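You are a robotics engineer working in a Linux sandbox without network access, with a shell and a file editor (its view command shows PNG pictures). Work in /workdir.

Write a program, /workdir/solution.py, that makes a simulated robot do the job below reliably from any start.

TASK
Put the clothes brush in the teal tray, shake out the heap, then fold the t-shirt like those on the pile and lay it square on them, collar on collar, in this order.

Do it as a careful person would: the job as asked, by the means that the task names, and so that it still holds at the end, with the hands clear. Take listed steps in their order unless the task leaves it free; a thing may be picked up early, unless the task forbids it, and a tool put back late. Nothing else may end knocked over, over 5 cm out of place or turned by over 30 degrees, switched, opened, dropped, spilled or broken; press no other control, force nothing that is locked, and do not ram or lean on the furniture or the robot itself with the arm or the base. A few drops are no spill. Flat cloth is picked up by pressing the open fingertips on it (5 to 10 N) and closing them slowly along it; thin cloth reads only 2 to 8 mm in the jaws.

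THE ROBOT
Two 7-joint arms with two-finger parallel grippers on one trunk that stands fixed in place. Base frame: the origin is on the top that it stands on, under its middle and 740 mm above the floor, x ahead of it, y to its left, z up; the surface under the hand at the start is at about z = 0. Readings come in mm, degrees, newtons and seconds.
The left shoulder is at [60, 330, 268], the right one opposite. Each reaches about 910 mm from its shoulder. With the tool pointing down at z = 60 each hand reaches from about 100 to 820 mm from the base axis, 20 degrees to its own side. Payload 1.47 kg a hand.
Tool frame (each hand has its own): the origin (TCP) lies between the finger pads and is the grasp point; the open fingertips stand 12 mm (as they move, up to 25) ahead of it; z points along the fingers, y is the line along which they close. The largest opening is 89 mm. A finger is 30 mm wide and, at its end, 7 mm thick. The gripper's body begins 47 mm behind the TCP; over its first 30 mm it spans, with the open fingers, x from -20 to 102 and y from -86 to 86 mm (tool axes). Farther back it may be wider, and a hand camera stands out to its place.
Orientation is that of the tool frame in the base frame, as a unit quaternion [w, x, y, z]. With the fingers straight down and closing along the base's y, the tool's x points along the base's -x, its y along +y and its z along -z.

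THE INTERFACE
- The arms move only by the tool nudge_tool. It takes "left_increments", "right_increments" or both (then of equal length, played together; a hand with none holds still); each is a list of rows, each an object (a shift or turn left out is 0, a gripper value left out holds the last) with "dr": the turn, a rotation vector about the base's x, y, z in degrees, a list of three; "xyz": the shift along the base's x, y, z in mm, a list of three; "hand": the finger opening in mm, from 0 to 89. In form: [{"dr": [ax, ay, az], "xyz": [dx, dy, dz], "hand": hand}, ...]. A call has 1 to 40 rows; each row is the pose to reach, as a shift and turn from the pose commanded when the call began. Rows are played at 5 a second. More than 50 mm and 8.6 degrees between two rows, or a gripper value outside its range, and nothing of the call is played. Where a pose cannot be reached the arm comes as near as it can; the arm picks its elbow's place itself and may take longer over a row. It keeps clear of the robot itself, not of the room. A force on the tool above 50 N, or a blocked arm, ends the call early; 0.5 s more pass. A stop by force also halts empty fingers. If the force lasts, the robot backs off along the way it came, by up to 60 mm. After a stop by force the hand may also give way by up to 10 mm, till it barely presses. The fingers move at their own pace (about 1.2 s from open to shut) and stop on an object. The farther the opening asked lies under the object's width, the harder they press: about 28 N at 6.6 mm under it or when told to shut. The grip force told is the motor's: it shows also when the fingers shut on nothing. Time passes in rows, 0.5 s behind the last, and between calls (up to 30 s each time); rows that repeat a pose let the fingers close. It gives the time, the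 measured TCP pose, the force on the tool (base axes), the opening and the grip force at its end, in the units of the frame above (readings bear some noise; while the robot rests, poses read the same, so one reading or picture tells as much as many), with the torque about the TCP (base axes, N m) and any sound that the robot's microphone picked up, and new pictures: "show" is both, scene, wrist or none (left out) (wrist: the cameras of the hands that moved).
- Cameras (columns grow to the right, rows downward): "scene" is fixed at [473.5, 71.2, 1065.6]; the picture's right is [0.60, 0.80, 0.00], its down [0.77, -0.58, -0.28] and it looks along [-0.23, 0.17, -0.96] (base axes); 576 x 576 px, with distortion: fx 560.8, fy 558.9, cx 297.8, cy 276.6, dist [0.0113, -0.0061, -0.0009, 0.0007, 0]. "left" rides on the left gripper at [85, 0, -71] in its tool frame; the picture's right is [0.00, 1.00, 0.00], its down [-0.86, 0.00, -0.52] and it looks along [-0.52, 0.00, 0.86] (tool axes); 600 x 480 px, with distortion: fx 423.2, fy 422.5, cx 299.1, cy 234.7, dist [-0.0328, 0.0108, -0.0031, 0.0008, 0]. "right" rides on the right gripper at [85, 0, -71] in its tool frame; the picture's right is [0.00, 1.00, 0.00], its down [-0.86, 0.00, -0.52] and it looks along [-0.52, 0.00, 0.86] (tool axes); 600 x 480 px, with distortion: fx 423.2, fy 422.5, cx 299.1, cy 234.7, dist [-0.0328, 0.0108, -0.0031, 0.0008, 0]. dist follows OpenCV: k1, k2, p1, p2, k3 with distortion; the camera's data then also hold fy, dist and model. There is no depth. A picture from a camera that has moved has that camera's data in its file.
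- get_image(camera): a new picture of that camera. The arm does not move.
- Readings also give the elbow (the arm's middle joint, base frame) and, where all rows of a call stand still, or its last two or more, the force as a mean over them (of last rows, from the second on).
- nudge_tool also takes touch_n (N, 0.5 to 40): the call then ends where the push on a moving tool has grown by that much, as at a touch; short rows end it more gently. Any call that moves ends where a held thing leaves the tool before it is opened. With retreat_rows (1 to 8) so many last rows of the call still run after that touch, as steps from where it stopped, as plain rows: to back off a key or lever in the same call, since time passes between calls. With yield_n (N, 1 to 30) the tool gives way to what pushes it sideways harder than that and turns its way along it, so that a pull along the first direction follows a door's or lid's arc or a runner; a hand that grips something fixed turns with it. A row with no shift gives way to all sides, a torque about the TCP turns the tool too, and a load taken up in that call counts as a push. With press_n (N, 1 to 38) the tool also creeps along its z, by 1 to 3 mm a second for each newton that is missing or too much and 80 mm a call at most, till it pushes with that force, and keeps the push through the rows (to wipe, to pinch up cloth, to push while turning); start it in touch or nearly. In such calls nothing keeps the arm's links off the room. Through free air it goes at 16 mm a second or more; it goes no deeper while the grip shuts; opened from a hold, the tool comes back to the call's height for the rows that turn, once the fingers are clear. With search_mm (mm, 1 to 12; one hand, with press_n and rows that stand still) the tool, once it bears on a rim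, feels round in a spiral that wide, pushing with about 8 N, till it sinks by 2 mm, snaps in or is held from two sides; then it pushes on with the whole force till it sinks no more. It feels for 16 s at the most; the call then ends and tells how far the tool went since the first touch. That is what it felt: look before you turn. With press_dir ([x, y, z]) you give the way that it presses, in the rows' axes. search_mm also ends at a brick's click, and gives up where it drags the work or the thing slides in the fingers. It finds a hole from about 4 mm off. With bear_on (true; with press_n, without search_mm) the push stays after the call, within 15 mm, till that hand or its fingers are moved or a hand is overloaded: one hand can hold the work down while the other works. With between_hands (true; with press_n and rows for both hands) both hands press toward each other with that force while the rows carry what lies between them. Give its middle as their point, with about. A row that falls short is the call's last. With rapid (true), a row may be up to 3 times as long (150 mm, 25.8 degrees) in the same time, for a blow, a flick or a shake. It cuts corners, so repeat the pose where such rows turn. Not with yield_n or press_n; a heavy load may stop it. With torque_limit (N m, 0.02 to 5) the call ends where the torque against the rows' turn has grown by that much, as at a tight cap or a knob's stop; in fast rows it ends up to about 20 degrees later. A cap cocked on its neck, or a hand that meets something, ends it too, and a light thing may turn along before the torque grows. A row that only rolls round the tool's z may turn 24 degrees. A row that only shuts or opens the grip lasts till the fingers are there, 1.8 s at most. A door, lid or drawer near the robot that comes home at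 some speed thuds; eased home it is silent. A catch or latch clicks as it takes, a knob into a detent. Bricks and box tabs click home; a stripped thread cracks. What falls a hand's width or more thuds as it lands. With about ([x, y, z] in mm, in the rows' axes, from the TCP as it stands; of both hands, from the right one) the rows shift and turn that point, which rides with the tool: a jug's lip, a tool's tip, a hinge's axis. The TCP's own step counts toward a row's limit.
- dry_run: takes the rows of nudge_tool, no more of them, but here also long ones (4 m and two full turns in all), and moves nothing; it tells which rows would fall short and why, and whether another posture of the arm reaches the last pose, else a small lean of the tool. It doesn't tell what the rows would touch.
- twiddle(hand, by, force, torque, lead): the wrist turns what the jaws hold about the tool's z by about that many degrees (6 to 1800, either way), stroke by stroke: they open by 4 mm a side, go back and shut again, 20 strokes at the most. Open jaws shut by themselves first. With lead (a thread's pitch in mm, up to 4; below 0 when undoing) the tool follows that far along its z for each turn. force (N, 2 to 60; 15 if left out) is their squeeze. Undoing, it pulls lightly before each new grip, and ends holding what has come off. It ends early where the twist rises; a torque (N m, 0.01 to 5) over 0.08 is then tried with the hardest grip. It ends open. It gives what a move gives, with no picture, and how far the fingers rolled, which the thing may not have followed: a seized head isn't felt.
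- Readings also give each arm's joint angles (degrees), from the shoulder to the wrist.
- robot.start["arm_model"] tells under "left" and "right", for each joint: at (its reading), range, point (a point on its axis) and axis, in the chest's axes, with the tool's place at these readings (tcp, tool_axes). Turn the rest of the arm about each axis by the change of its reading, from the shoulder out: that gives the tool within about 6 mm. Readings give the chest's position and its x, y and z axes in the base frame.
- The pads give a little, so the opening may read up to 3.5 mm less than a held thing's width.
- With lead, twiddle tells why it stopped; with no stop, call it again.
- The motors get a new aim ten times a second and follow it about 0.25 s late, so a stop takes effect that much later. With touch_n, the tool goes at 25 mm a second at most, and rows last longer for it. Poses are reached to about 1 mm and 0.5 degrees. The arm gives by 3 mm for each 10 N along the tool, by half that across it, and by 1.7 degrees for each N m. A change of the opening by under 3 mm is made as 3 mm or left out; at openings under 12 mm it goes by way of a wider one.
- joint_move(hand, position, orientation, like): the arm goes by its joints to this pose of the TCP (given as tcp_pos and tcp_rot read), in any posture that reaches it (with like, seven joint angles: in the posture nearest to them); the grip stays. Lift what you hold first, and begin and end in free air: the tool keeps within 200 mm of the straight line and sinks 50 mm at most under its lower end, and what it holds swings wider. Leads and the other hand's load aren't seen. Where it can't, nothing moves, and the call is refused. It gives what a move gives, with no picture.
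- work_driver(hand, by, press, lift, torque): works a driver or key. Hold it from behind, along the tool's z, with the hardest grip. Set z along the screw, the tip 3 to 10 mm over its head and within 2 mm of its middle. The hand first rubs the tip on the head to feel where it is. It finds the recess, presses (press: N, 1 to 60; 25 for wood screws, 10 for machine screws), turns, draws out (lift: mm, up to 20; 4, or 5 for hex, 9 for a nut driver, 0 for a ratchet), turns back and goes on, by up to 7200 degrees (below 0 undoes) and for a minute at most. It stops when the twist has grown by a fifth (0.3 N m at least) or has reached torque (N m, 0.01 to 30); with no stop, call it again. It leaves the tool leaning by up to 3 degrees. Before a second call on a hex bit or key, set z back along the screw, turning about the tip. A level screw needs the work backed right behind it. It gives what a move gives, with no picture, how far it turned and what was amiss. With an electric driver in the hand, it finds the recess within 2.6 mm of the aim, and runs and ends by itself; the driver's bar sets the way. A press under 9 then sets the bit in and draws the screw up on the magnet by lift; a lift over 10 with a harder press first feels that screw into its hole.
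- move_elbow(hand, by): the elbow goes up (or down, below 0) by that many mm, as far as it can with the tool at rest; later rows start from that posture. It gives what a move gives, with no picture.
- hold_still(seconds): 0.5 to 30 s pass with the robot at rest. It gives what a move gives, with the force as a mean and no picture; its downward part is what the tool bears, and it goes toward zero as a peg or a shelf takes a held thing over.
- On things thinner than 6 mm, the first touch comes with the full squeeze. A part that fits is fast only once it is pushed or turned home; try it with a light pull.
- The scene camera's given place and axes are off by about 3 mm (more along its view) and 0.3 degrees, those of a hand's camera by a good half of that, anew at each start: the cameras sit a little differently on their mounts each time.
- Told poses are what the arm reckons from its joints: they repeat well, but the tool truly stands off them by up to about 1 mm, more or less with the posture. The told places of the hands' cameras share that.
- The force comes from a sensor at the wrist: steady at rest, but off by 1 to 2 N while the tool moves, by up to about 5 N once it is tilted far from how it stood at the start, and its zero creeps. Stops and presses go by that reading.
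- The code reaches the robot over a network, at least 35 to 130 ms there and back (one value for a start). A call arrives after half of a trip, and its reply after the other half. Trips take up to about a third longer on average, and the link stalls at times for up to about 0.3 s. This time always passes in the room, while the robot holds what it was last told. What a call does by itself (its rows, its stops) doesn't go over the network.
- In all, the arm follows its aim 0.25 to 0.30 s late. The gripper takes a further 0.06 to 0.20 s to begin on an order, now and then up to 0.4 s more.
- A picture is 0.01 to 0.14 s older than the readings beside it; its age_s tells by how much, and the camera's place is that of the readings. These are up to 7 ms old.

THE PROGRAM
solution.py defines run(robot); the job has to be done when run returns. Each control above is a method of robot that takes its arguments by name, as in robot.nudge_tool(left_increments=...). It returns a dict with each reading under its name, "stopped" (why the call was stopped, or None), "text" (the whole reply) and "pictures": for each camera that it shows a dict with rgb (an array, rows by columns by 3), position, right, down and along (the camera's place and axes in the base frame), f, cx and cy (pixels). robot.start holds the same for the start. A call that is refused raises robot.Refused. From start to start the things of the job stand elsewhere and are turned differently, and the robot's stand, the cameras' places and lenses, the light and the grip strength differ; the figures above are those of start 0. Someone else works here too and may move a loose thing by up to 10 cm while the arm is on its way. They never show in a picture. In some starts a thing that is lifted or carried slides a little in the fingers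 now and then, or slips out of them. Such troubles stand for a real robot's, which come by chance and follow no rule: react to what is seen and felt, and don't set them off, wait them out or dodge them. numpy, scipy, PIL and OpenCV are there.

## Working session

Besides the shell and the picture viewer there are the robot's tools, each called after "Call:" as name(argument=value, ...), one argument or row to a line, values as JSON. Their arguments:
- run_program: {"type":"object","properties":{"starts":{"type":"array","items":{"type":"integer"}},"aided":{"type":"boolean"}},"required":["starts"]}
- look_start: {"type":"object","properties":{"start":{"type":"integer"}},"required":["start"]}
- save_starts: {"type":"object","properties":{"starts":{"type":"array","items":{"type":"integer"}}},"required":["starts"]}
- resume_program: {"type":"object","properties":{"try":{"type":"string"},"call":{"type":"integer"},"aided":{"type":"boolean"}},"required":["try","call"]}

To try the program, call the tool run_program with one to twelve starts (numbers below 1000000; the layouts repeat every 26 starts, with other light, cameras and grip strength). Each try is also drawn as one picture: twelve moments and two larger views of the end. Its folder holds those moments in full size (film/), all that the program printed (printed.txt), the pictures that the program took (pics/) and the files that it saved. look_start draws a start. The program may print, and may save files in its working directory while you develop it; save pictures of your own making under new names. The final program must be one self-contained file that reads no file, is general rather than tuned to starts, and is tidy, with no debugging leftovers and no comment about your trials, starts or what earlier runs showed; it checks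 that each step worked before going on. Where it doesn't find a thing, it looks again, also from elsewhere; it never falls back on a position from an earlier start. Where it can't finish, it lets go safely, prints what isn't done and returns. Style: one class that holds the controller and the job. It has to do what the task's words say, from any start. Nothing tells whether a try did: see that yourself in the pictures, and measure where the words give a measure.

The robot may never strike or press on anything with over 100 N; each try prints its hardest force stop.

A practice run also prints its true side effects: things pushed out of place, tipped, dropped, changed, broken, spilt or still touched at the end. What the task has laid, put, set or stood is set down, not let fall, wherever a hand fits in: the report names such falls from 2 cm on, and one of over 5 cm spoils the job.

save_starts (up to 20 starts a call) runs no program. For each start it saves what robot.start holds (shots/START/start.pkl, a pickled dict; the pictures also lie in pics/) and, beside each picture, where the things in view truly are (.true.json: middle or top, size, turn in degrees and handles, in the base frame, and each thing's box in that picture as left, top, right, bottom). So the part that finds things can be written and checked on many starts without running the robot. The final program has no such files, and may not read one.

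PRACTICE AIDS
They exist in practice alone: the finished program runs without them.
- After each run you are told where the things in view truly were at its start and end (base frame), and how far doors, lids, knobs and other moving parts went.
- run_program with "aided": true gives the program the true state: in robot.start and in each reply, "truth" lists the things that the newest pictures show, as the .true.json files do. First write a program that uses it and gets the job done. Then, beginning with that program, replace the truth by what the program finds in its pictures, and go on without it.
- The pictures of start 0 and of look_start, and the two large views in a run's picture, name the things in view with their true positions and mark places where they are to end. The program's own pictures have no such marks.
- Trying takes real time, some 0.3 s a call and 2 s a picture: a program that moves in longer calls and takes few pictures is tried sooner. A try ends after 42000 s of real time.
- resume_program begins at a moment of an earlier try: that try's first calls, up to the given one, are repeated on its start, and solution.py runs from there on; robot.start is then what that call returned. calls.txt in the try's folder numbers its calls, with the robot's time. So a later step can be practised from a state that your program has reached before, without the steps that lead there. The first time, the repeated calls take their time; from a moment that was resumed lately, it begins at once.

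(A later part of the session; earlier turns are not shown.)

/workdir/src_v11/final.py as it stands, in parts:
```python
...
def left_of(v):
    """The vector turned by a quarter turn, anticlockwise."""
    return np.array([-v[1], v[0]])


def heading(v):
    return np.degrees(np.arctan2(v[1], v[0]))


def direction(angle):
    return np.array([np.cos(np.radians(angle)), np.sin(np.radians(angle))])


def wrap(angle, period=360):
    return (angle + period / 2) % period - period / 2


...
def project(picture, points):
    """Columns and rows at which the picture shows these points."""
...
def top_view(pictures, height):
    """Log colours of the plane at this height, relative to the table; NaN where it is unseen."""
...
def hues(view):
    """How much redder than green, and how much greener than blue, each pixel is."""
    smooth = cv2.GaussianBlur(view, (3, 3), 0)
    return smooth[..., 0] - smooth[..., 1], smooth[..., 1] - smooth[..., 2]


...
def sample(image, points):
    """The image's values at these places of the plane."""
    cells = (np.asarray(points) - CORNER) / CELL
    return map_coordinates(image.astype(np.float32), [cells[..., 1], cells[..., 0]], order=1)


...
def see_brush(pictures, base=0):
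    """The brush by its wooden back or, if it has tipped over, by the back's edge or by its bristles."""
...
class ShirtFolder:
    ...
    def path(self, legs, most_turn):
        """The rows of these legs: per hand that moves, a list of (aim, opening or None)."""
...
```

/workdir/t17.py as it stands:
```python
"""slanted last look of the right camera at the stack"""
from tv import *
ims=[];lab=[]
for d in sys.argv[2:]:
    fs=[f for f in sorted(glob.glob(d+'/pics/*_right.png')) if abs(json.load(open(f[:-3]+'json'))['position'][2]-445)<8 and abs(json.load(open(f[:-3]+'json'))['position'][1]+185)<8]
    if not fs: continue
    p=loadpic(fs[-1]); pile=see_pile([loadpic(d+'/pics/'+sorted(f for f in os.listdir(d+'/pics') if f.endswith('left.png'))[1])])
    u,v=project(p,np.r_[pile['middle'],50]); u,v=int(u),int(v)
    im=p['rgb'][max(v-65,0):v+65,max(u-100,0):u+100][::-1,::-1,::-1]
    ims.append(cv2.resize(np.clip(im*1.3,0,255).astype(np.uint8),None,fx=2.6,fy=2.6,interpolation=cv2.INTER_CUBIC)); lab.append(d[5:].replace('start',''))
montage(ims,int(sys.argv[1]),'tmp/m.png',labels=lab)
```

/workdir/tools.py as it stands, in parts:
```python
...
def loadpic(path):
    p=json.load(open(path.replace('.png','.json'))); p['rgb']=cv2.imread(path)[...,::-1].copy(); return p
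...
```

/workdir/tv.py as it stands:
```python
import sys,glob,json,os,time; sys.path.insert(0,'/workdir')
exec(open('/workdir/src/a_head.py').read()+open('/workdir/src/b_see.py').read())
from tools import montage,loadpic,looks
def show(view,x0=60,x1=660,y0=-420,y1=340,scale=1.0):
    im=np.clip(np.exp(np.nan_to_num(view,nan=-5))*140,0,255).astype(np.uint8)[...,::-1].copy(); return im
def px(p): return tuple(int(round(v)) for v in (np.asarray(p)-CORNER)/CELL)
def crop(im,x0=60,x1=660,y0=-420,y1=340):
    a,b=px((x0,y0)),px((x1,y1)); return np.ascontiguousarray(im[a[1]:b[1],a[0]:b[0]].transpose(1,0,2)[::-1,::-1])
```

View /workdir/tmp/b160.png

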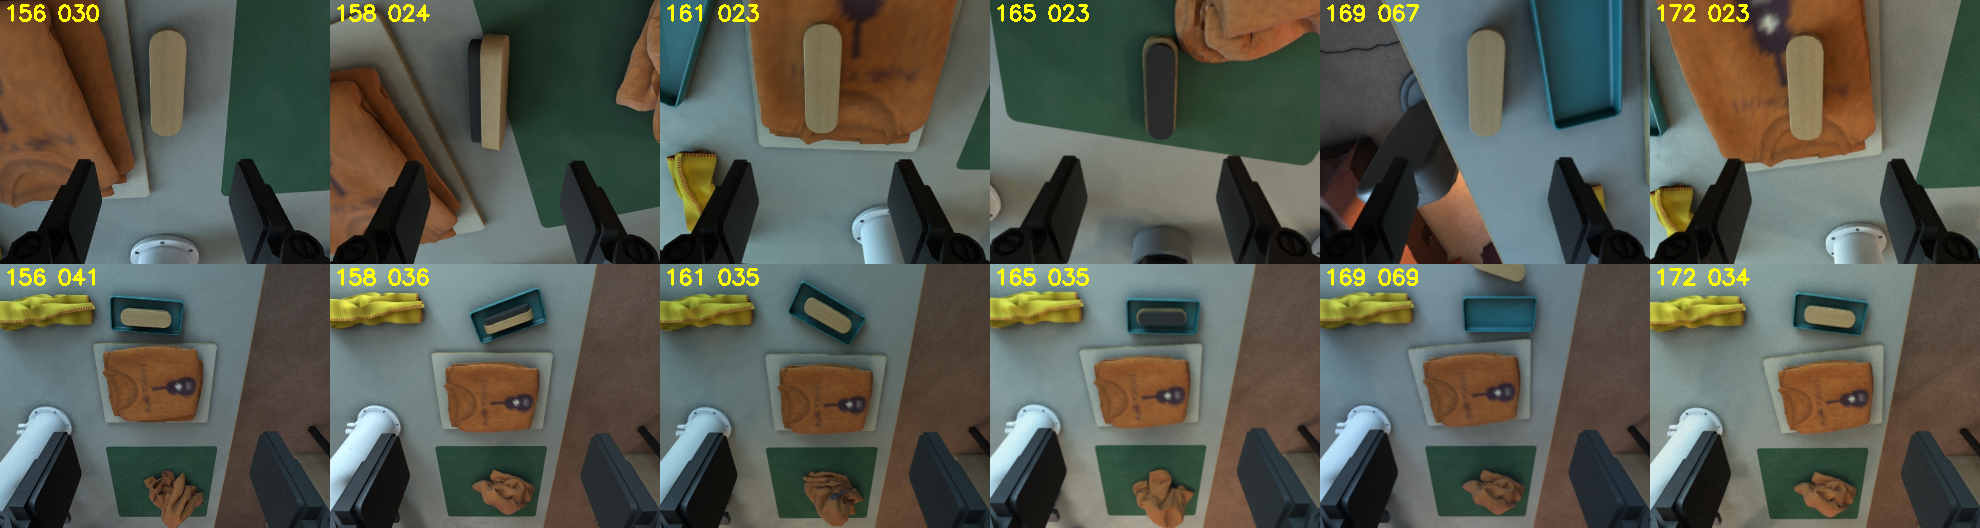

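```bash
cd /workdir; md5sum solution.py src_v11/final.py; python3 - <<'E'
from tv import *
def f(b): return '(%d,%d) %d %dx%d'%(*b['middle'],wrap(heading(b['axis']),180),b['length'],b['width']) if b else '-'
c=np.array([430,742.]); u=direction(-17)
for g in sorted(glob.glob('runs/031_start169/pics/*_left.png'))[6:]:
    p=loadpic(g); print(os.path.basename(g),np.round(p['position']),f(see_brush([p])),end=' ')
    if p['position'][2]<310:
        v=top_view([p],28); r,y=hues(v)
        print(' | '.join('%d: %.2f %.2f %.2f'%(a,*[np.median(sample(np.nan_to_num(m),c+a*left_of(u)+np.linspace(-30,30,9)[:,None]*u)) for m in (r,y,v[...,1])]) for a in (-8,0,8,40)),end='')
        uu,vv=project(p,np.r_[c+40*left_of(u),0]); q=np.log(4+p['rgb'][int(vv),int(uu)].astype(float)); print('  raw table %.2f %.2f'%(q[0]-q[1],q[1]-q[2]),end='')
    print()
E
```

```text
49d951bbaa34f81120df783b977647c6  solution.py
49d951bbaa34f81120df783b977647c6  src_v11/final.py
020_left.png [401. 765. 545.] - 
022_left.png [401. 505. 545.] - 
023_left.png [401. 356. 545.] - 
024_left.png [401. 766. 544.] - 
026_left.png [391. 833. 555.] (431,743) -15 108x36 
027_left.png [514. 721. 244.] - -8: 0.19 0.06 0.06 | 0: 0.18 0.05 0.07 | 8: 0.18 0.04 0.07 | 40: -0.07 -0.24 0.08  raw table -0.22 -0.10
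028_left.png [401. 764. 544.] - 
030_left.png [401. 505. 545.] - 
031_left.png [401. 356. 545.] - 
032_left.png [400. 766. 544.] - 
034_left.png [392. 833. 554.] (431,743) -16 108x35 
035_left.png [514. 719. 245.] - -8: 0.19 0.06 0.06 | 0: 0.19 0.05 0.07 | 8: 0.18 0.04 0.07 | 40: -0.06 -0.24 0.09  raw table -0.22 -0.10
036_left.png [401. 765. 545.] - 
038_left.png [402. 505. 545.] - 
039_left.png [401. 355. 545.] - 
040_left.png [400. 766. 544.] - 
042_left.png [392. 832. 555.] (432,743) -16 108x36 
043_left.png [515. 720. 244.] - -8: 0.19 0.07 0.07 | 0: 0.19 0.06 0.08 | 8: 0.18 0.04 0.07 | 40: -0.07 -0.24 0.09  raw table -0.23 -0.10
044_left.png [401. 765. 545.] - 
046_left.png [401. 506. 545.] - 
047_left.png [402. 355. 544.] - 
048_left.png [400. 766. 544.] - 
050_left.png [392. 832. 555.] (431,743) -16 108x35 
051_left.png [514. 720. 244.] - -8: 0.19 0.06 0.07 | 0: 0.19 0.06 0.08 | 8: 0.18 0.05 0.08 | 40: -0.06 -0.24 0.10  raw table -0.23 -0.09
052_left.png [401. 765. 545.] - 
054_left.png [401. 506. 544.] - 
055_left.png [401. 355. 544.] - 
056_left.png [402. 766. 544.] - 
058_left.png [392. 833. 554.] (431,743) -17 108x35 
059_left.png [513. 720. 245.] - -8: 0.19 0.06 0.06 | 0: 0.18 0.05 0.07 | 8: 0.18 0.04 0.07 | 40: -0.07 -0.25 0.08  raw table -0.23 -0.09
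061_left.png [400. 765. 545.] - 
062_left.png [402. 505. 544.] - 
063_left.png [400. 356. 545.] - 
065_left.png [401. 766. 545.] - 
066_left.png [392. 833. 555.] (431,743) -16 109x36 
067_left.png [514. 718. 244.] - -8: 0.19 0.06 0.08 | 0: 0.19 0.06 0.08 | 8: 0.18 0.04 0.09 | 40: -0.07 -0.24 0.10  raw table -0.22 -0.10
069_left.png [401. 765. 545.] - 
```

```bash
cd /workdir
cmp solution.py src_v11/final.py && python3 -c "import solution" && grep -nE "open\(|import os|experiment|truth|print\(" solution.py; awk 'length>120' solution.py | wc -l; python3 -m pyflakes solution.py 2>&1 | head -5; python3 t17.py 4 $(ls -d runs/029_start* | grep -v 160) && cp tmp/m.png tmp/side.png; python3 t39.py 2 2.6 runs/029_start159 runs/029_start163 >/dev/null && cp tmp/m.png tmp/close.png
```

```text
456:def lies_open(view, mask, frame, patience):
908:            if self.shaken and not face_up and lies_open(view, mask, frame, max(1, 0.6 + count / 10)):
1135:                print(f"Not done: {'; '.join(name for name, _ in steps[number:])} ({trouble})")
0
python3.13: No module named pyflakes
```

Call:
run_program(
  starts=[202],
  aided=false,
)

```text
start 202: the program ran to its end; ended at 20 s after 12 calls; force stops 0; side effects: none; picture: runs/032_start202/film.png
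truly, at the start (base frame, mm): clothes brush middle [439.0, 250.0, 15.0], turned 82.0 degrees; teal tray top [480.0, 647.0, 4.0], turned 79.0 degrees; orange t-shirt middle [429.0, -3.0, 38.0], its own corners (two of the hem, then the upper outer ends) [[453.0, -59.0, 4.0], [410.0, -17.0, 2.0], [443.0, 117.0, 1.0], [499.0, -8.0, 1.0]], the middle of its top edge [432.0, 22.0, 68.0], 16% lying open; folded orange t-shirt middle [352.0, 444.0, 40.0], turned 96.0 degrees; folded orange t-shirt middle [351.0, 437.0, 19.0], turned 93.0 degrees; shirt board middle [354.0, 444.0, 5.0], turned 95.0 degrees
truly, at the end (base frame, mm): clothes brush middle [439.0, 250.0, 15.0], turned 82.0 degrees; teal tray top [480.0, 647.0, 4.0], turned 79.0 degrees; orange t-shirt middle [429.0, -3.0, 38.0], its own corners (two of the hem, then the upper outer ends) [[453.0, -59.0, 4.0], [410.0, -17.0, 2.0], [443.0, 117.0, 1.0], [499.0, -8.0, 1.0]], the middle of its top edge [432.0, 22.0, 68.0], 16% lying open; folded orange t-shirt middle [352.0, 444.0, 40.0], turned 96.0 degrees; folded orange t-shirt middle [351.0, 437.0, 19.0], turned 93.0 degrees; shirt board middle [354.0, 444.0, 5.0], turned 95.0 degrees
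Not done: put the brush in the tray; shake out the t-shirt, fold it and lay it on the pile (a move ended early: out of reach)
```

```bash
cd /workdir; ls; ls runs | tail -5; cat runs/032_start202/calls.txt; cat runs/032_start202/printed.txt; ls runs/032_start202 runs/032_start202/pics
```

```text
__pycache__
base.py
exp.py
exp005.py
fake.py
fv.py
kin.py
mk.sh
mkfinal.py
mkx.sh
mock.py
pics
rd.py
runs
shots
solution.py
src
src_v1
src_v10
src_v11
src_v2
src_v3
src_v4
src_v5
src_v6
src_v7
src_v8
src_v9
src_v9a
start0
sv.py
sv2.py
t1.py
t10.py
t11.py
t12.py
t13.py
t14.py
t15.py
t16.py
t17.py
t18.py
t19.py
t2.py
t20.py
t21.py
t22.py
t23.py
t24.py
t25.py
t26.py
t27.py
t28.py
t29.py
t3.py
t30.py
t31.py
t32.py
t33.py
t34.py
t35.py
t36.py
t37.py
t38.py
t39.py
t4.py
t40.py
t41.py
t42.py
t5.py
t6.py
t7.py
t8.py
t9.py
tf.py
tfit.py
tk.py
tm.py
tmp
tools.py
tp.py
tv.py
031_start161
031_start165
031_start169
031_start172
032_start202
1 2.6 s nudge_tool
2 5.0 s nudge_tool
3 6.5 s nudge_tool
4 7.3 s nudge_tool
5 8.5 s nudge_tool
6 10.1 s nudge_tool
7 11.2 s hold_still
8 16.9 s joint_move
9 17.9 s joint_move
10 18.8 s joint_move
11 19.6 s joint_move
Not done: put the brush in the tray; shake out the t-shirt, fold it and lay it on the pile (a move ended early: out of reach)
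runs/032_start202:
calls.txt
film
film.png
pics
printed.txt
solution.py

runs/032_start202/pics:
000_left.json
000_left.png
000_right.json
000_right.png
000_scene.json
000_scene.png
002_right.json
002_right.png
004_left.json
004_left.png
005_left.json
005_left.png
007_left.json
007_left.png
007_right.json
007_right.png
```

```bash
cd /workdir; wc -l src/*.py; cat src/c_job.py | head -420
```

```text
  149 src/a_head.py
  326 src/b_see.py
  692 src/c_job.py
   43 src/d_dev.py
    7 src/e_var.py
   19 src/x_back.py
   25 src/x_exp.py
   36 src/x_half.py
   10 src/x_pat.py
 1307 total


# ---------------------------------------------------------------- the robot and its job

class ShirtFolder:
    """Moves the arms and does the job. A step that fails raises RuntimeError."""

    ROUNDS = 16                       # the most regrasps to get the shirt open
    ATTEMPTS = 4                      # how often the folding is begun at the most
    LAST_CALL = 700                   # the folding is not begun anew after so many seconds
    SETTLING = 2                      # degrees by which the shirt turns as it is laid on the pile

    def __init__(self, robot):
        self.robot = robot
        self.reading = robot.start
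        self.aim = {h: self.pose(h) for h in HANDS}
        self.unloaded = {h: np.zeros(3) for h in HANDS}
        self.pile = None
        self.shaken = False
        self.stacked = False          # whether the shirt has been taken over the pile
        self.leeway = 0               # mm added to the limits of the checks; grows with each attempt

    def note(self, *words):
        pass

    # ------------------------------------------------------------ moving

    def pose(self, hand):
        """The measured pose, in the form of an aim: x, y, z of the fingertips, yaw, lean x, lean y."""
        w, x, y, z = self.reading[hand + "_tcp_rot"]
        turn = Rotation.from_quat([x, y, z, w])
        fingers = turn.apply([0, 0, 1.0])
        tips = self.reading[hand + "_tcp_pos"] + TIP * fingers
        lean = unit(fingers[:2]) * np.degrees(np.arctan2(np.hypot(*fingers[:2]), -fingers[2]))
        yaw = heading((tilt(lean).inv() * turn).apply([-1.0, 0, 0]))
        middle = bearing(hand, tips) - 180
        return np.r_[tips, middle + wrap(yaw - middle), lean]

    def force(self, hand):
        return np.array(self.reading[hand + "_force"]) - self.unloaded[hand]

    def holds_cloth(self, hand):
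        return 1.2 < self.reading[hand + "_opening"] < 24

    def path(self, legs, most_turn):
        """The rows of these legs: per hand that moves, a list of (aim, opening or None)."""
        hands = [h for h in HANDS if any(h in leg for leg in legs)]
        now = {h: self.aim[h] for h in hands}
        rows = {h: [] for h in hands}
        for leg in legs:
            goals, count = {}, 1
            for hand in hands:
                wish, goal = leg.get(hand, {}), now[hand].copy()
                goal[:2] = wish.get("at", goal[:2])
                goal[2] = wish.get("z", goal[2])
                if "at" in wish or "z" in wish:
                    middle = bearing(hand, goal) - 180
                    goal[3] = np.clip(wish.get("yaw", goal[3]), middle - 170, middle + 170)
                    goal[4:] = lean_to_reach(hand, goal[:3]) + wish.get("lean", 0)
                change = goal - now[hand]
                count = max(count, np.linalg.norm(change[:3]) / leg.get("step", 70),
                            np.linalg.norm(change[3:]) / most_turn)
                goals[hand] = goal
            count = int(np.ceil(count))
            for hand in hands:
                way = np.linspace(now[hand], goals[hand], count + 1)[1:]
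                rows[hand] += zip([*way, *[goals[hand]] * leg.get("hold", 0)],
                                  itertools.chain([leg.get(hand, {}).get("opening")], itertools.repeat(None)))
            now = goals
        return rows

    def increments(self, hand, rows):
        """These rows as the robot takes them: shifts and turns of the TCP from the present aim."""
        start = attitude(self.aim[hand][3], self.aim[hand][4:])
        origin = self.aim[hand][:3] - start.apply([0, 0, TIP])
        increments, turn = [], np.zeros(3)
        for aim, opening in rows:
            goal = attitude(aim[3], aim[4:])
            least = (goal * start.inv()).as_rotvec(degrees=True)
            turn = min(least, least - 360 * unit(least), key=lambda way: np.linalg.norm(way - turn))
            increments.append({"xyz": (aim[:3] - goal.apply([0, 0, TIP]) - origin).tolist(), "dr": turn.tolist(),
                               **({} if opening is None else {"hand": float(opening)})})
        return increments

    def move(self, *legs, show="none", touch=None, most=12):
        """Play legs one after the other, most rows a call; with touch, return whether a touch ended them.

        A leg maps a hand to its goal (at, z, yaw, lean, opening; what is left out stays) and may
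        give step (mm a row) and hold (rows to wait at its end).
        """
        rows = self.path(legs, 6 if touch else 18)
        options = {"touch_n": touch} if touch else {"rapid": True}
        while left := min(map(len, rows.values()), default=0):
            count = int(np.ceil(left / np.ceil(left / most)))
            options.update({h + "_increments": self.increments(h, rows[h][:count]) for h in rows})
            try:
                self.reading = self.robot.nudge_tool(show=show if count == left else "none", **options)
            except self.robot.Refused as refusal:
                self.reading = self.robot.hold_still(seconds=0.5)
                self.aim.update({h: self.pose(h) for h in rows})
                raise RuntimeError(f"a move was refused: {refusal}") from None
            short = re.search(r"out of reach.*?row (\d+)", self.reading["text"])
            count = np.clip(int(short[1]), 1, count) if short else count
            off = max(np.linalg.norm(self.pose(h)[:3] - rows[h][count - 1][0][:3]) for h in rows)
            ended = self.reading["stopped"] or (off > 30 and "out of reach")
            self.aim.update({h: self.pose(h) if ended or short else rows[h][count - 1][0] for h in rows})
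            if ended and touch:
                return True
            if ended:
                raise RuntimeError(f"a move ended early: {ended}")
            rows = {h: rows[h][count:] for h in rows}
        return False

    def can_reach(self, *legs):
        """Whether the arms could play these legs; nothing moves."""
        rows = self.path([{**leg, "step": 150, "hold": 0} for leg in legs], 30)
        reply = self.robot.dry_run(**{h + "_increments": self.increments(h, rows[h][:40]) for h in rows})
        return "fall short" not in reply["text"]

    def swing(self, hand, aim):
        """Take a hand to this aim by its joints, into the posture with the elbow straight up."""
        turn = attitude(aim[3], aim[4:])
        toward = -SIDE[hand] * bearing(hand, aim)
        posture = np.array([toward, -15, 0, 105, 0, 90, toward + SIDE[hand] * (aim[3] + 180)])
        with contextlib.suppress(self.robot.Refused):
            self.reading = self.robot.joint_move(hand=hand, position=(aim[:3] - turn.apply([0, 0, TIP])).tolist(),
                                                 orientation=np.roll(turn.as_quat(), 1).tolist(), like=posture.tolist())
        self.aim[hand] = self.pose(hand)

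    def untwist(self, most=180):
        """Undo the twist that the upper arms gather as they move, unless it is more than most."""
        for hand in HANDS:
            twist = self.reading[hand + "_joint angles"][2]
            if not -38 < twist < 56 and abs(twist) < most:
                self.swing(hand, self.aim[hand])
                self.note("swung", hand, twist, np.array(self.reading[hand + "_joint angles"]))

    def watch(self, places, z=490, yaws=OUTWARD, opening=89):
        """Take the hands' cameras to these places and return their pictures."""
        rise = {h: max(self.aim[h][2], 130) for h in places}
        self.move(each(places, 100, z=rise), each(places, 110, 2, at=places, z=z, yaw=yaws, opening=opening),
                  show="wrist")
        for hand in places:
            self.aim[hand] = self.pose(hand)
            self.unloaded[hand] = np.array(self.reading[hand + "_force"])
        return [self.reading["pictures"][h] for h in places]

    def watch_from_above(self, point):
        """Return the left camera's picture from straight above this point, with the hand leant for it."""
        self.watch({"left": point}, 450)
        self.move(each(["left"], hold=2, at=point - (0, 47), lean=(0, 20)), show="wrist")
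        return [self.reading["pictures"]["left"]]

    def stand_aside(self, hands):
        """Open these hands and take them to their own sides; by the joints, if the straight way is barred."""
        try:
            self.move(each(hands, 30, z={h: self.aim[h][2] + 8 for h in hands}, opening=60, hold=2))
            self.watch({h: ASIDE[h] for h in hands}, 380)
        except RuntimeError:
            for hand in hands * 2:
                self.swing(hand, np.r_[ASIDE[hand], 380, OUTWARD[hand], 0, 0])

    # ------------------------------------------------------------ the brush

    def search(self, what, finder, order):
        """Look along the table from several places until finder finds the thing."""
        for x, y in itertools.product((400, 490, 310), order):
            found = finder(self.watch({"left" if y > 0 else "right": (x, y)}, 450))
            if found:
                return found
        raise RuntimeError(f"the {what} is nowhere to be seen")

    def support(self, point):
        """The height of what a thing at this point lies on."""
        along, across = abs(in_frame(self.pile["frame"], point))
        return PILE_TOP if along < self.pile["length"] / 2 and across < self.pile["width"] / 2 else 0

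    def find_pile(self):
        self.pile = self.search("pile", see_pile, (545, 620, 470))

    def holds_brush(self):
        return 23 < self.reading["left_opening"] < 42

    def pick_brush(self):
        brush = self.search("brush", see_brush, (420, 270, 680, 760, -300))
        base = self.support(brush["middle"])
        for z in (150, 125, 125):
            yaw = wrap(heading(brush["axis"]), 180) - 180
            closer = see_brush(self.watch({"left": brush["middle"]}, base + z, yaw, 70), base)
            if not closer:
                raise RuntimeError("the brush has moved")
            brush, shift = closer, np.linalg.norm(closer["middle"] - brush["middle"])
            if shift < 12:
                break
        yaw = wrap(heading(brush["axis"]), 180) - 180
        self.move(each(["left"], at=brush["middle"], yaw=yaw, z=base + 85), each(["left"], 25, z=base + 42))
        if self.move(each(["left"], 10, z=base + 13), touch=5):
            raise RuntimeError("the fingers met something above the brush")
        self.move(each(["left"], opening=20))
        if not self.holds_brush():
            self.move(each(["left"], opening=60))
            raise RuntimeError("the brush is not in the fingers")
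        self.move(each(["left"], 40, z=base + 110))

    def set_brush_down(self, tray):
        for _ in range(3):
            yaw = wrap(heading(tray["axis"]), 180) - 180
            beside = tray["middle"] - 45 * direction(yaw) + 125 * left_of(direction(yaw))
            tray = see_tray(self.watch({"left": beside}, 230, yaw, None)) or tray
            yaw = wrap(heading(tray["axis"]), 180) - 180
            self.move(each(["left"], at=tray["middle"], yaw=yaw, z=100), each(["left"], 25, z=46))
            self.move(each(["left"], 8, z=17.5), touch=5)
            if self.aim["left"][2] < 25:
                break
        self.move(each(["left"], opening=46), each(["left"], 30, z=60))

    def put_brush_away(self):
        self.watch({"right": (370, -300)})
        self.find_pile()
        tray = None
        for _ in range(12):
            with contextlib.suppress(RuntimeError):
                if not (tray and self.holds_brush()):
                    tray = self.search("tray", see_tray, (680, 760, 590))
                    if lies_in(see_brush([self.reading["pictures"]["left"]], 4), tray):
                        return
                    self.pick_brush()
                self.set_brush_down(tray)
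        if self.holds_brush():
            self.move(each(["left"], 20, z=13), touch=5)
        raise RuntimeError("the brush does not lie in the tray")

    # ------------------------------------------------------------ handling cloth

    def look(self):
        """A top view of the work place and the shirt's mask in it."""
        for x in (370, 440, 300):
            view = top_view(self.watch({"left": (x, 260), "right": (x, -300)}), 5)
            self.untwist()
            parts = blobs(cloth_mask(view) & (GRID[..., 1] < self.pile["middle"][1] - 140))
            if parts and parts[0].sum() * CELL ** 2 > 0.06 * SHIRT_AREA:
                return view, parts[0]
        raise RuntimeError("the t-shirt is nowhere to be seen")

    def feel_down(self, hands, force, floor):
        """Lower these hands until they touch; return the heights at which they press with this force."""
        for _ in range(6):
            loose = [h for h in hands if self.force(h)[2] < 2 and self.aim[h][2] > floor]
            if loose:
                self.move(each(loose, z={h: self.aim[h][2] - 3.5 for h in loose}))
        self.note("pressed")
        return {h: self.aim[h][2] + np.clip(0.3 * (self.force(h)[2] - force), -1.5, 8) for h in hands}

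    @staticmethod
    def approach(held, lines, yaws, top=3, opening=40):
        """The legs that set the open fingers on cloth this high, one of them on the point held."""
        middles = {h: held[h] - opening / 2 * lines[h] for h in held}
        return [each(held, 100, at=middles, z=top + 110, yaw=yaws, opening=opening),
                each(held, 40, z=top + 32), each(held, 16, z=top), each(held, z=top - 3)]

    def pinch(self, held, lines, yaws, top=3, opening=40):
        """Pinch flat cloth: both fingertips press on it, then one slides up to the other along the line."""
        for _ in range(2):
            self.move(*self.approach(held, lines, yaws, top, opening))
            heights = self.feel_down(held, 5, top - 20)
            self.move(each(held, z=heights), each(held, 7.5, 2, at=held, opening=0))
            self.note("pinched")
            held = {h: held[h] + 10 * lines[h] for h in held if not self.holds_cloth(h)}
            if not held:
                return
        raise RuntimeError("the fingers caught no cloth")

    def pinch_corner(self, hand, point, outward, top=3):
        """Pinch a corner or a tail of the heap across its width, and lift it a little."""
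        lines = {hand: level_line(hand, point, left_of(outward))}
        held = {hand: point + 22 * lines[hand]}
        self.pinch(held, lines, choose_yaws(held, lines, beside=self.aim[OTHER[hand]][:2]), top, 44)
        self.move(each([hand], 40, z=top + 110))
        self.check_hold([hand])

    def check_hold(self, hands=HANDS):
        if not all(map(self.holds_cloth, hands)):
            raise RuntimeError("the cloth is not in the fingers")

    def release(self, onward, hands=HANDS, stroke=45, rise=0):
        """Open the fingers while going onward, and stroke the cloth's edge flat with them."""
        def leg(step, way, up, **more):
            return each(hands, step, at={h: self.aim[h][:2] + way * np.asarray(onward) for h in hands},
                        z={h: self.aim[h][2] + up for h in hands}, **more)

        self.check_hold(hands)
        self.move(leg(7, 20, 0, opening=40), leg(13, stroke, rise), leg(35, stroke, 65))

    def let_go(self):
        """Lay down on the mat whatever cloth the hands hold up, and take them out of the way."""
        holding = [h for h in HANDS if self.holds_cloth(h) and self.aim[h][2] > 45]
        self.stand_aside([h for h in HANDS if h not in holding])
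        if holding:
            span = min(np.linalg.norm(self.aim["left"][:2] - self.aim["right"][:2]), 500) * (len(holding) - 1)
            with contextlib.suppress(RuntimeError):
                self.move(each(holding, z=480), each(holding, at=pair((480, -20), 90, span)),
                          each(holding, 50, at=pair((290, -20), 90, span), z=15))
            self.stand_aside(holding)

    # ------------------------------------------------------------ shaking out and spreading

    def hang_and_catch(self, hand):
        """Shake what one hand holds, trail it over the mat and pinch its far end with the other."""
        other, side = OTHER[hand], SIDE[hand]
        self.move(each(z={h: max(self.aim[h][2], 200) for h in HANDS}, opening={hand: None, other: 89}),
                  {hand: dict(at=(390, -side * 60), z=640, yaw=OUTWARD[hand]), "step": 80,
                   other: dict(at=(370, -side * 440), z=380, yaw=OUTWARD[other])})
        shake = [each([hand], 140, z=z) for z in (550, 640, 550, 640)]
        for size in (1, 0.55):        # what hangs short is trailed on a shorter and lower way
            self.move(*shake, each([hand], 50, at=(390, -20 - side * (430 * size - 300)), z=595 * size),
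                      each([hand], 55, at=(390, -20 - side * (220 * size - 300)), z=350 * size),
                      {hand: dict(at=(390, -20 + side * 300), z=190 * size ** 2), "step": 55,
                       other: dict(at=(370, -20 - side * 230), z=395)}, show="wrist", most=20)
            self.check_hold([hand])
            holder = self.aim[hand][:2]
            view = top_view([self.reading["pictures"][other]], 6)
            parts = blobs(cloth_mask(view) & (side * GRID[..., 1] < side * holder[1] - 90))
            if parts:
                cloth = GRID[parts[0]]
                point = grip_point(parts[0], cloth[np.linalg.norm(cloth - holder, axis=1).argmax()])
                self.note("tail", view, parts[0], [point])
                if np.linalg.norm(point - holder) > 200 * size ** 0.3:
                    return self.pinch_corner(other, point, point - holder)
            shake = [each([hand], z=330)]
        raise RuntimeError("no end of the t-shirt lies on the table")

    def shake_out(self, mask):
        """Lift the heap by a corner, shake it, work round to holding two far ends, and lay it down."""
        corner = free_corner(mask)
        hand, point = "right" if corner[1] < 120 else "left", grip_point(mask, corner)
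        self.move(each([OTHER[hand]], 110, at=ASIDE[OTHER[hand]]))
        self.pinch_corner(hand, point, corner - point)
        self.hang_and_catch(hand)
        for holder in (OTHER[hand], hand, OTHER[hand]):
            self.hang_and_catch(holder)
            span = np.linalg.norm(self.aim["left"][:3] - self.aim["right"][:3])
            self.move(each(z=200), each(step=80, hold=1, at=pair(airing_place(90), 90, span), z=490))
            span = self.stretch(90, span)
            if span > 430:            # two far ends, not a fold
                break
        self.lay(span)

    def stretch(self, angle, span):
        """Draw the raised hands apart until the cloth between them is taut; return their span."""
        while True:
            self.check_hold()
            pull = (self.force("right") - self.force("left"))[:2] @ direction(angle) / 2
            self.note("stretch", round(span), round(pull, 1))
            if pull > 1.8 or span > 600:
                return span - min(6 + 3 * pull, 25)
            span += 30 if pull < 0.5 else 18
            self.move(each(at=pair(airing_place(angle), angle, span)))

    def lay(self, span, middle=-20, near=None):
        """Shake what both hands hold and draw it onto the table over the far edge."""
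        beside = 330 - span / 2 - abs(middle)
        near = near or max(195, 60 + np.sqrt(max(215 ** 2 - beside ** 2, 0)))

        def at(x, z, step, hold=0):
            return each(step=step, hold=hold, at=pair((x, middle), 90, span), z=z)

        self.move(at(470, 510, 140), at(350, 470, 140, 1), at(470, 510, 140, 1), at(350, 470, 140, 1),
                  at(600, 490, 70), at(680, 440, 60), at(680, 230, 70, 1), at(near + 170, 95, 55), at(near, 7, 40))
        self.release((-1, 0))

    def lay_sideways(self, span, angle, end):
        """Lay what both hands hold along the table, so that the held edge runs away from the robot."""
        way = -1 if angle > 90 else 1

        def at(y, z, step):
            return each(step=step, at=pair((385, way * y), angle, span), z=z)

        self.move(at(-250, 490, 60), at(end - 130, 150, 55), at(end, 7, 40))
        self.release((0, way))

    def lift_edge(self, mask, ends, angle):
        """Pinch an edge's ends (per hand), raise it, turn it to this angle and stretch it.

        Returns the hands' span, or None if the arms cannot do it; then nothing has moved.
        """
        points = {h: grip_point(mask, ends[h]) for h in HANDS}
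        line = points["left"] - points["right"]
        inward = left_of(line) * np.sign(left_of(line) @ (GRID[mask].mean(0) - points["left"]))
        lines = {h: level_line(h, points[h], inward) for h in HANDS}
        held = {h: points[h] + 14 * lines[h] for h in HANDS}
        middle, line = (held["left"] + held["right"]) / 2, held["left"] - held["right"]
        turn, span = wrap(angle - heading(line)), np.linalg.norm(line)
        yaws = choose_yaws(held, lines, turn, pair((250, -20), angle, span))
        raising = [each(step=80, at=pair(middle + k * (airing_place(angle) - middle), angle - (1 - k) * turn, span),
                        z=130 + 360 * k, yaw={h: yaws[h] + k * turn for h in HANDS}) for k in np.linspace(0, 1, 5)]
        if span < 160 or not self.can_reach(*self.approach(held, lines, yaws), *raising):
            return None
        self.pinch(held, lines, yaws)
        self.move(*raising, each(hold=1))
        self.untwist(100)
        return self.stretch(angle, span)

    def regrasp(self, mask, frame, face_up, name, ends):
        """Lift the shirt by this edge and lay it down again; return how, or None if out of reach.

        It comes to lie face down by its hem only with its left side in the left hand. If the hands
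        cannot take it so, it is laid sideways, from where they can take it either way round.
        """
        ways = assignments(ends)
        for way in ways:
            if name == "side" or (in_frame(frame, way["left"])[1] > 0) != face_up:
                if span := self.lift_edge(mask, way, 90):
                    self.lay(span, *{"hem": (0, 175), "shoulders": (0, 160), "side": ()}[name])
                    return name
        for way in ways:
            angle = 180 if way["left"][0] < way["right"][0] else 0
            if name != "side" and (span := self.lift_edge(mask, way, angle)):
                self.lay_sideways(span, angle, 175 if name == "hem" else 215)
                return "sideways" if name == "hem" else name
        return None
```

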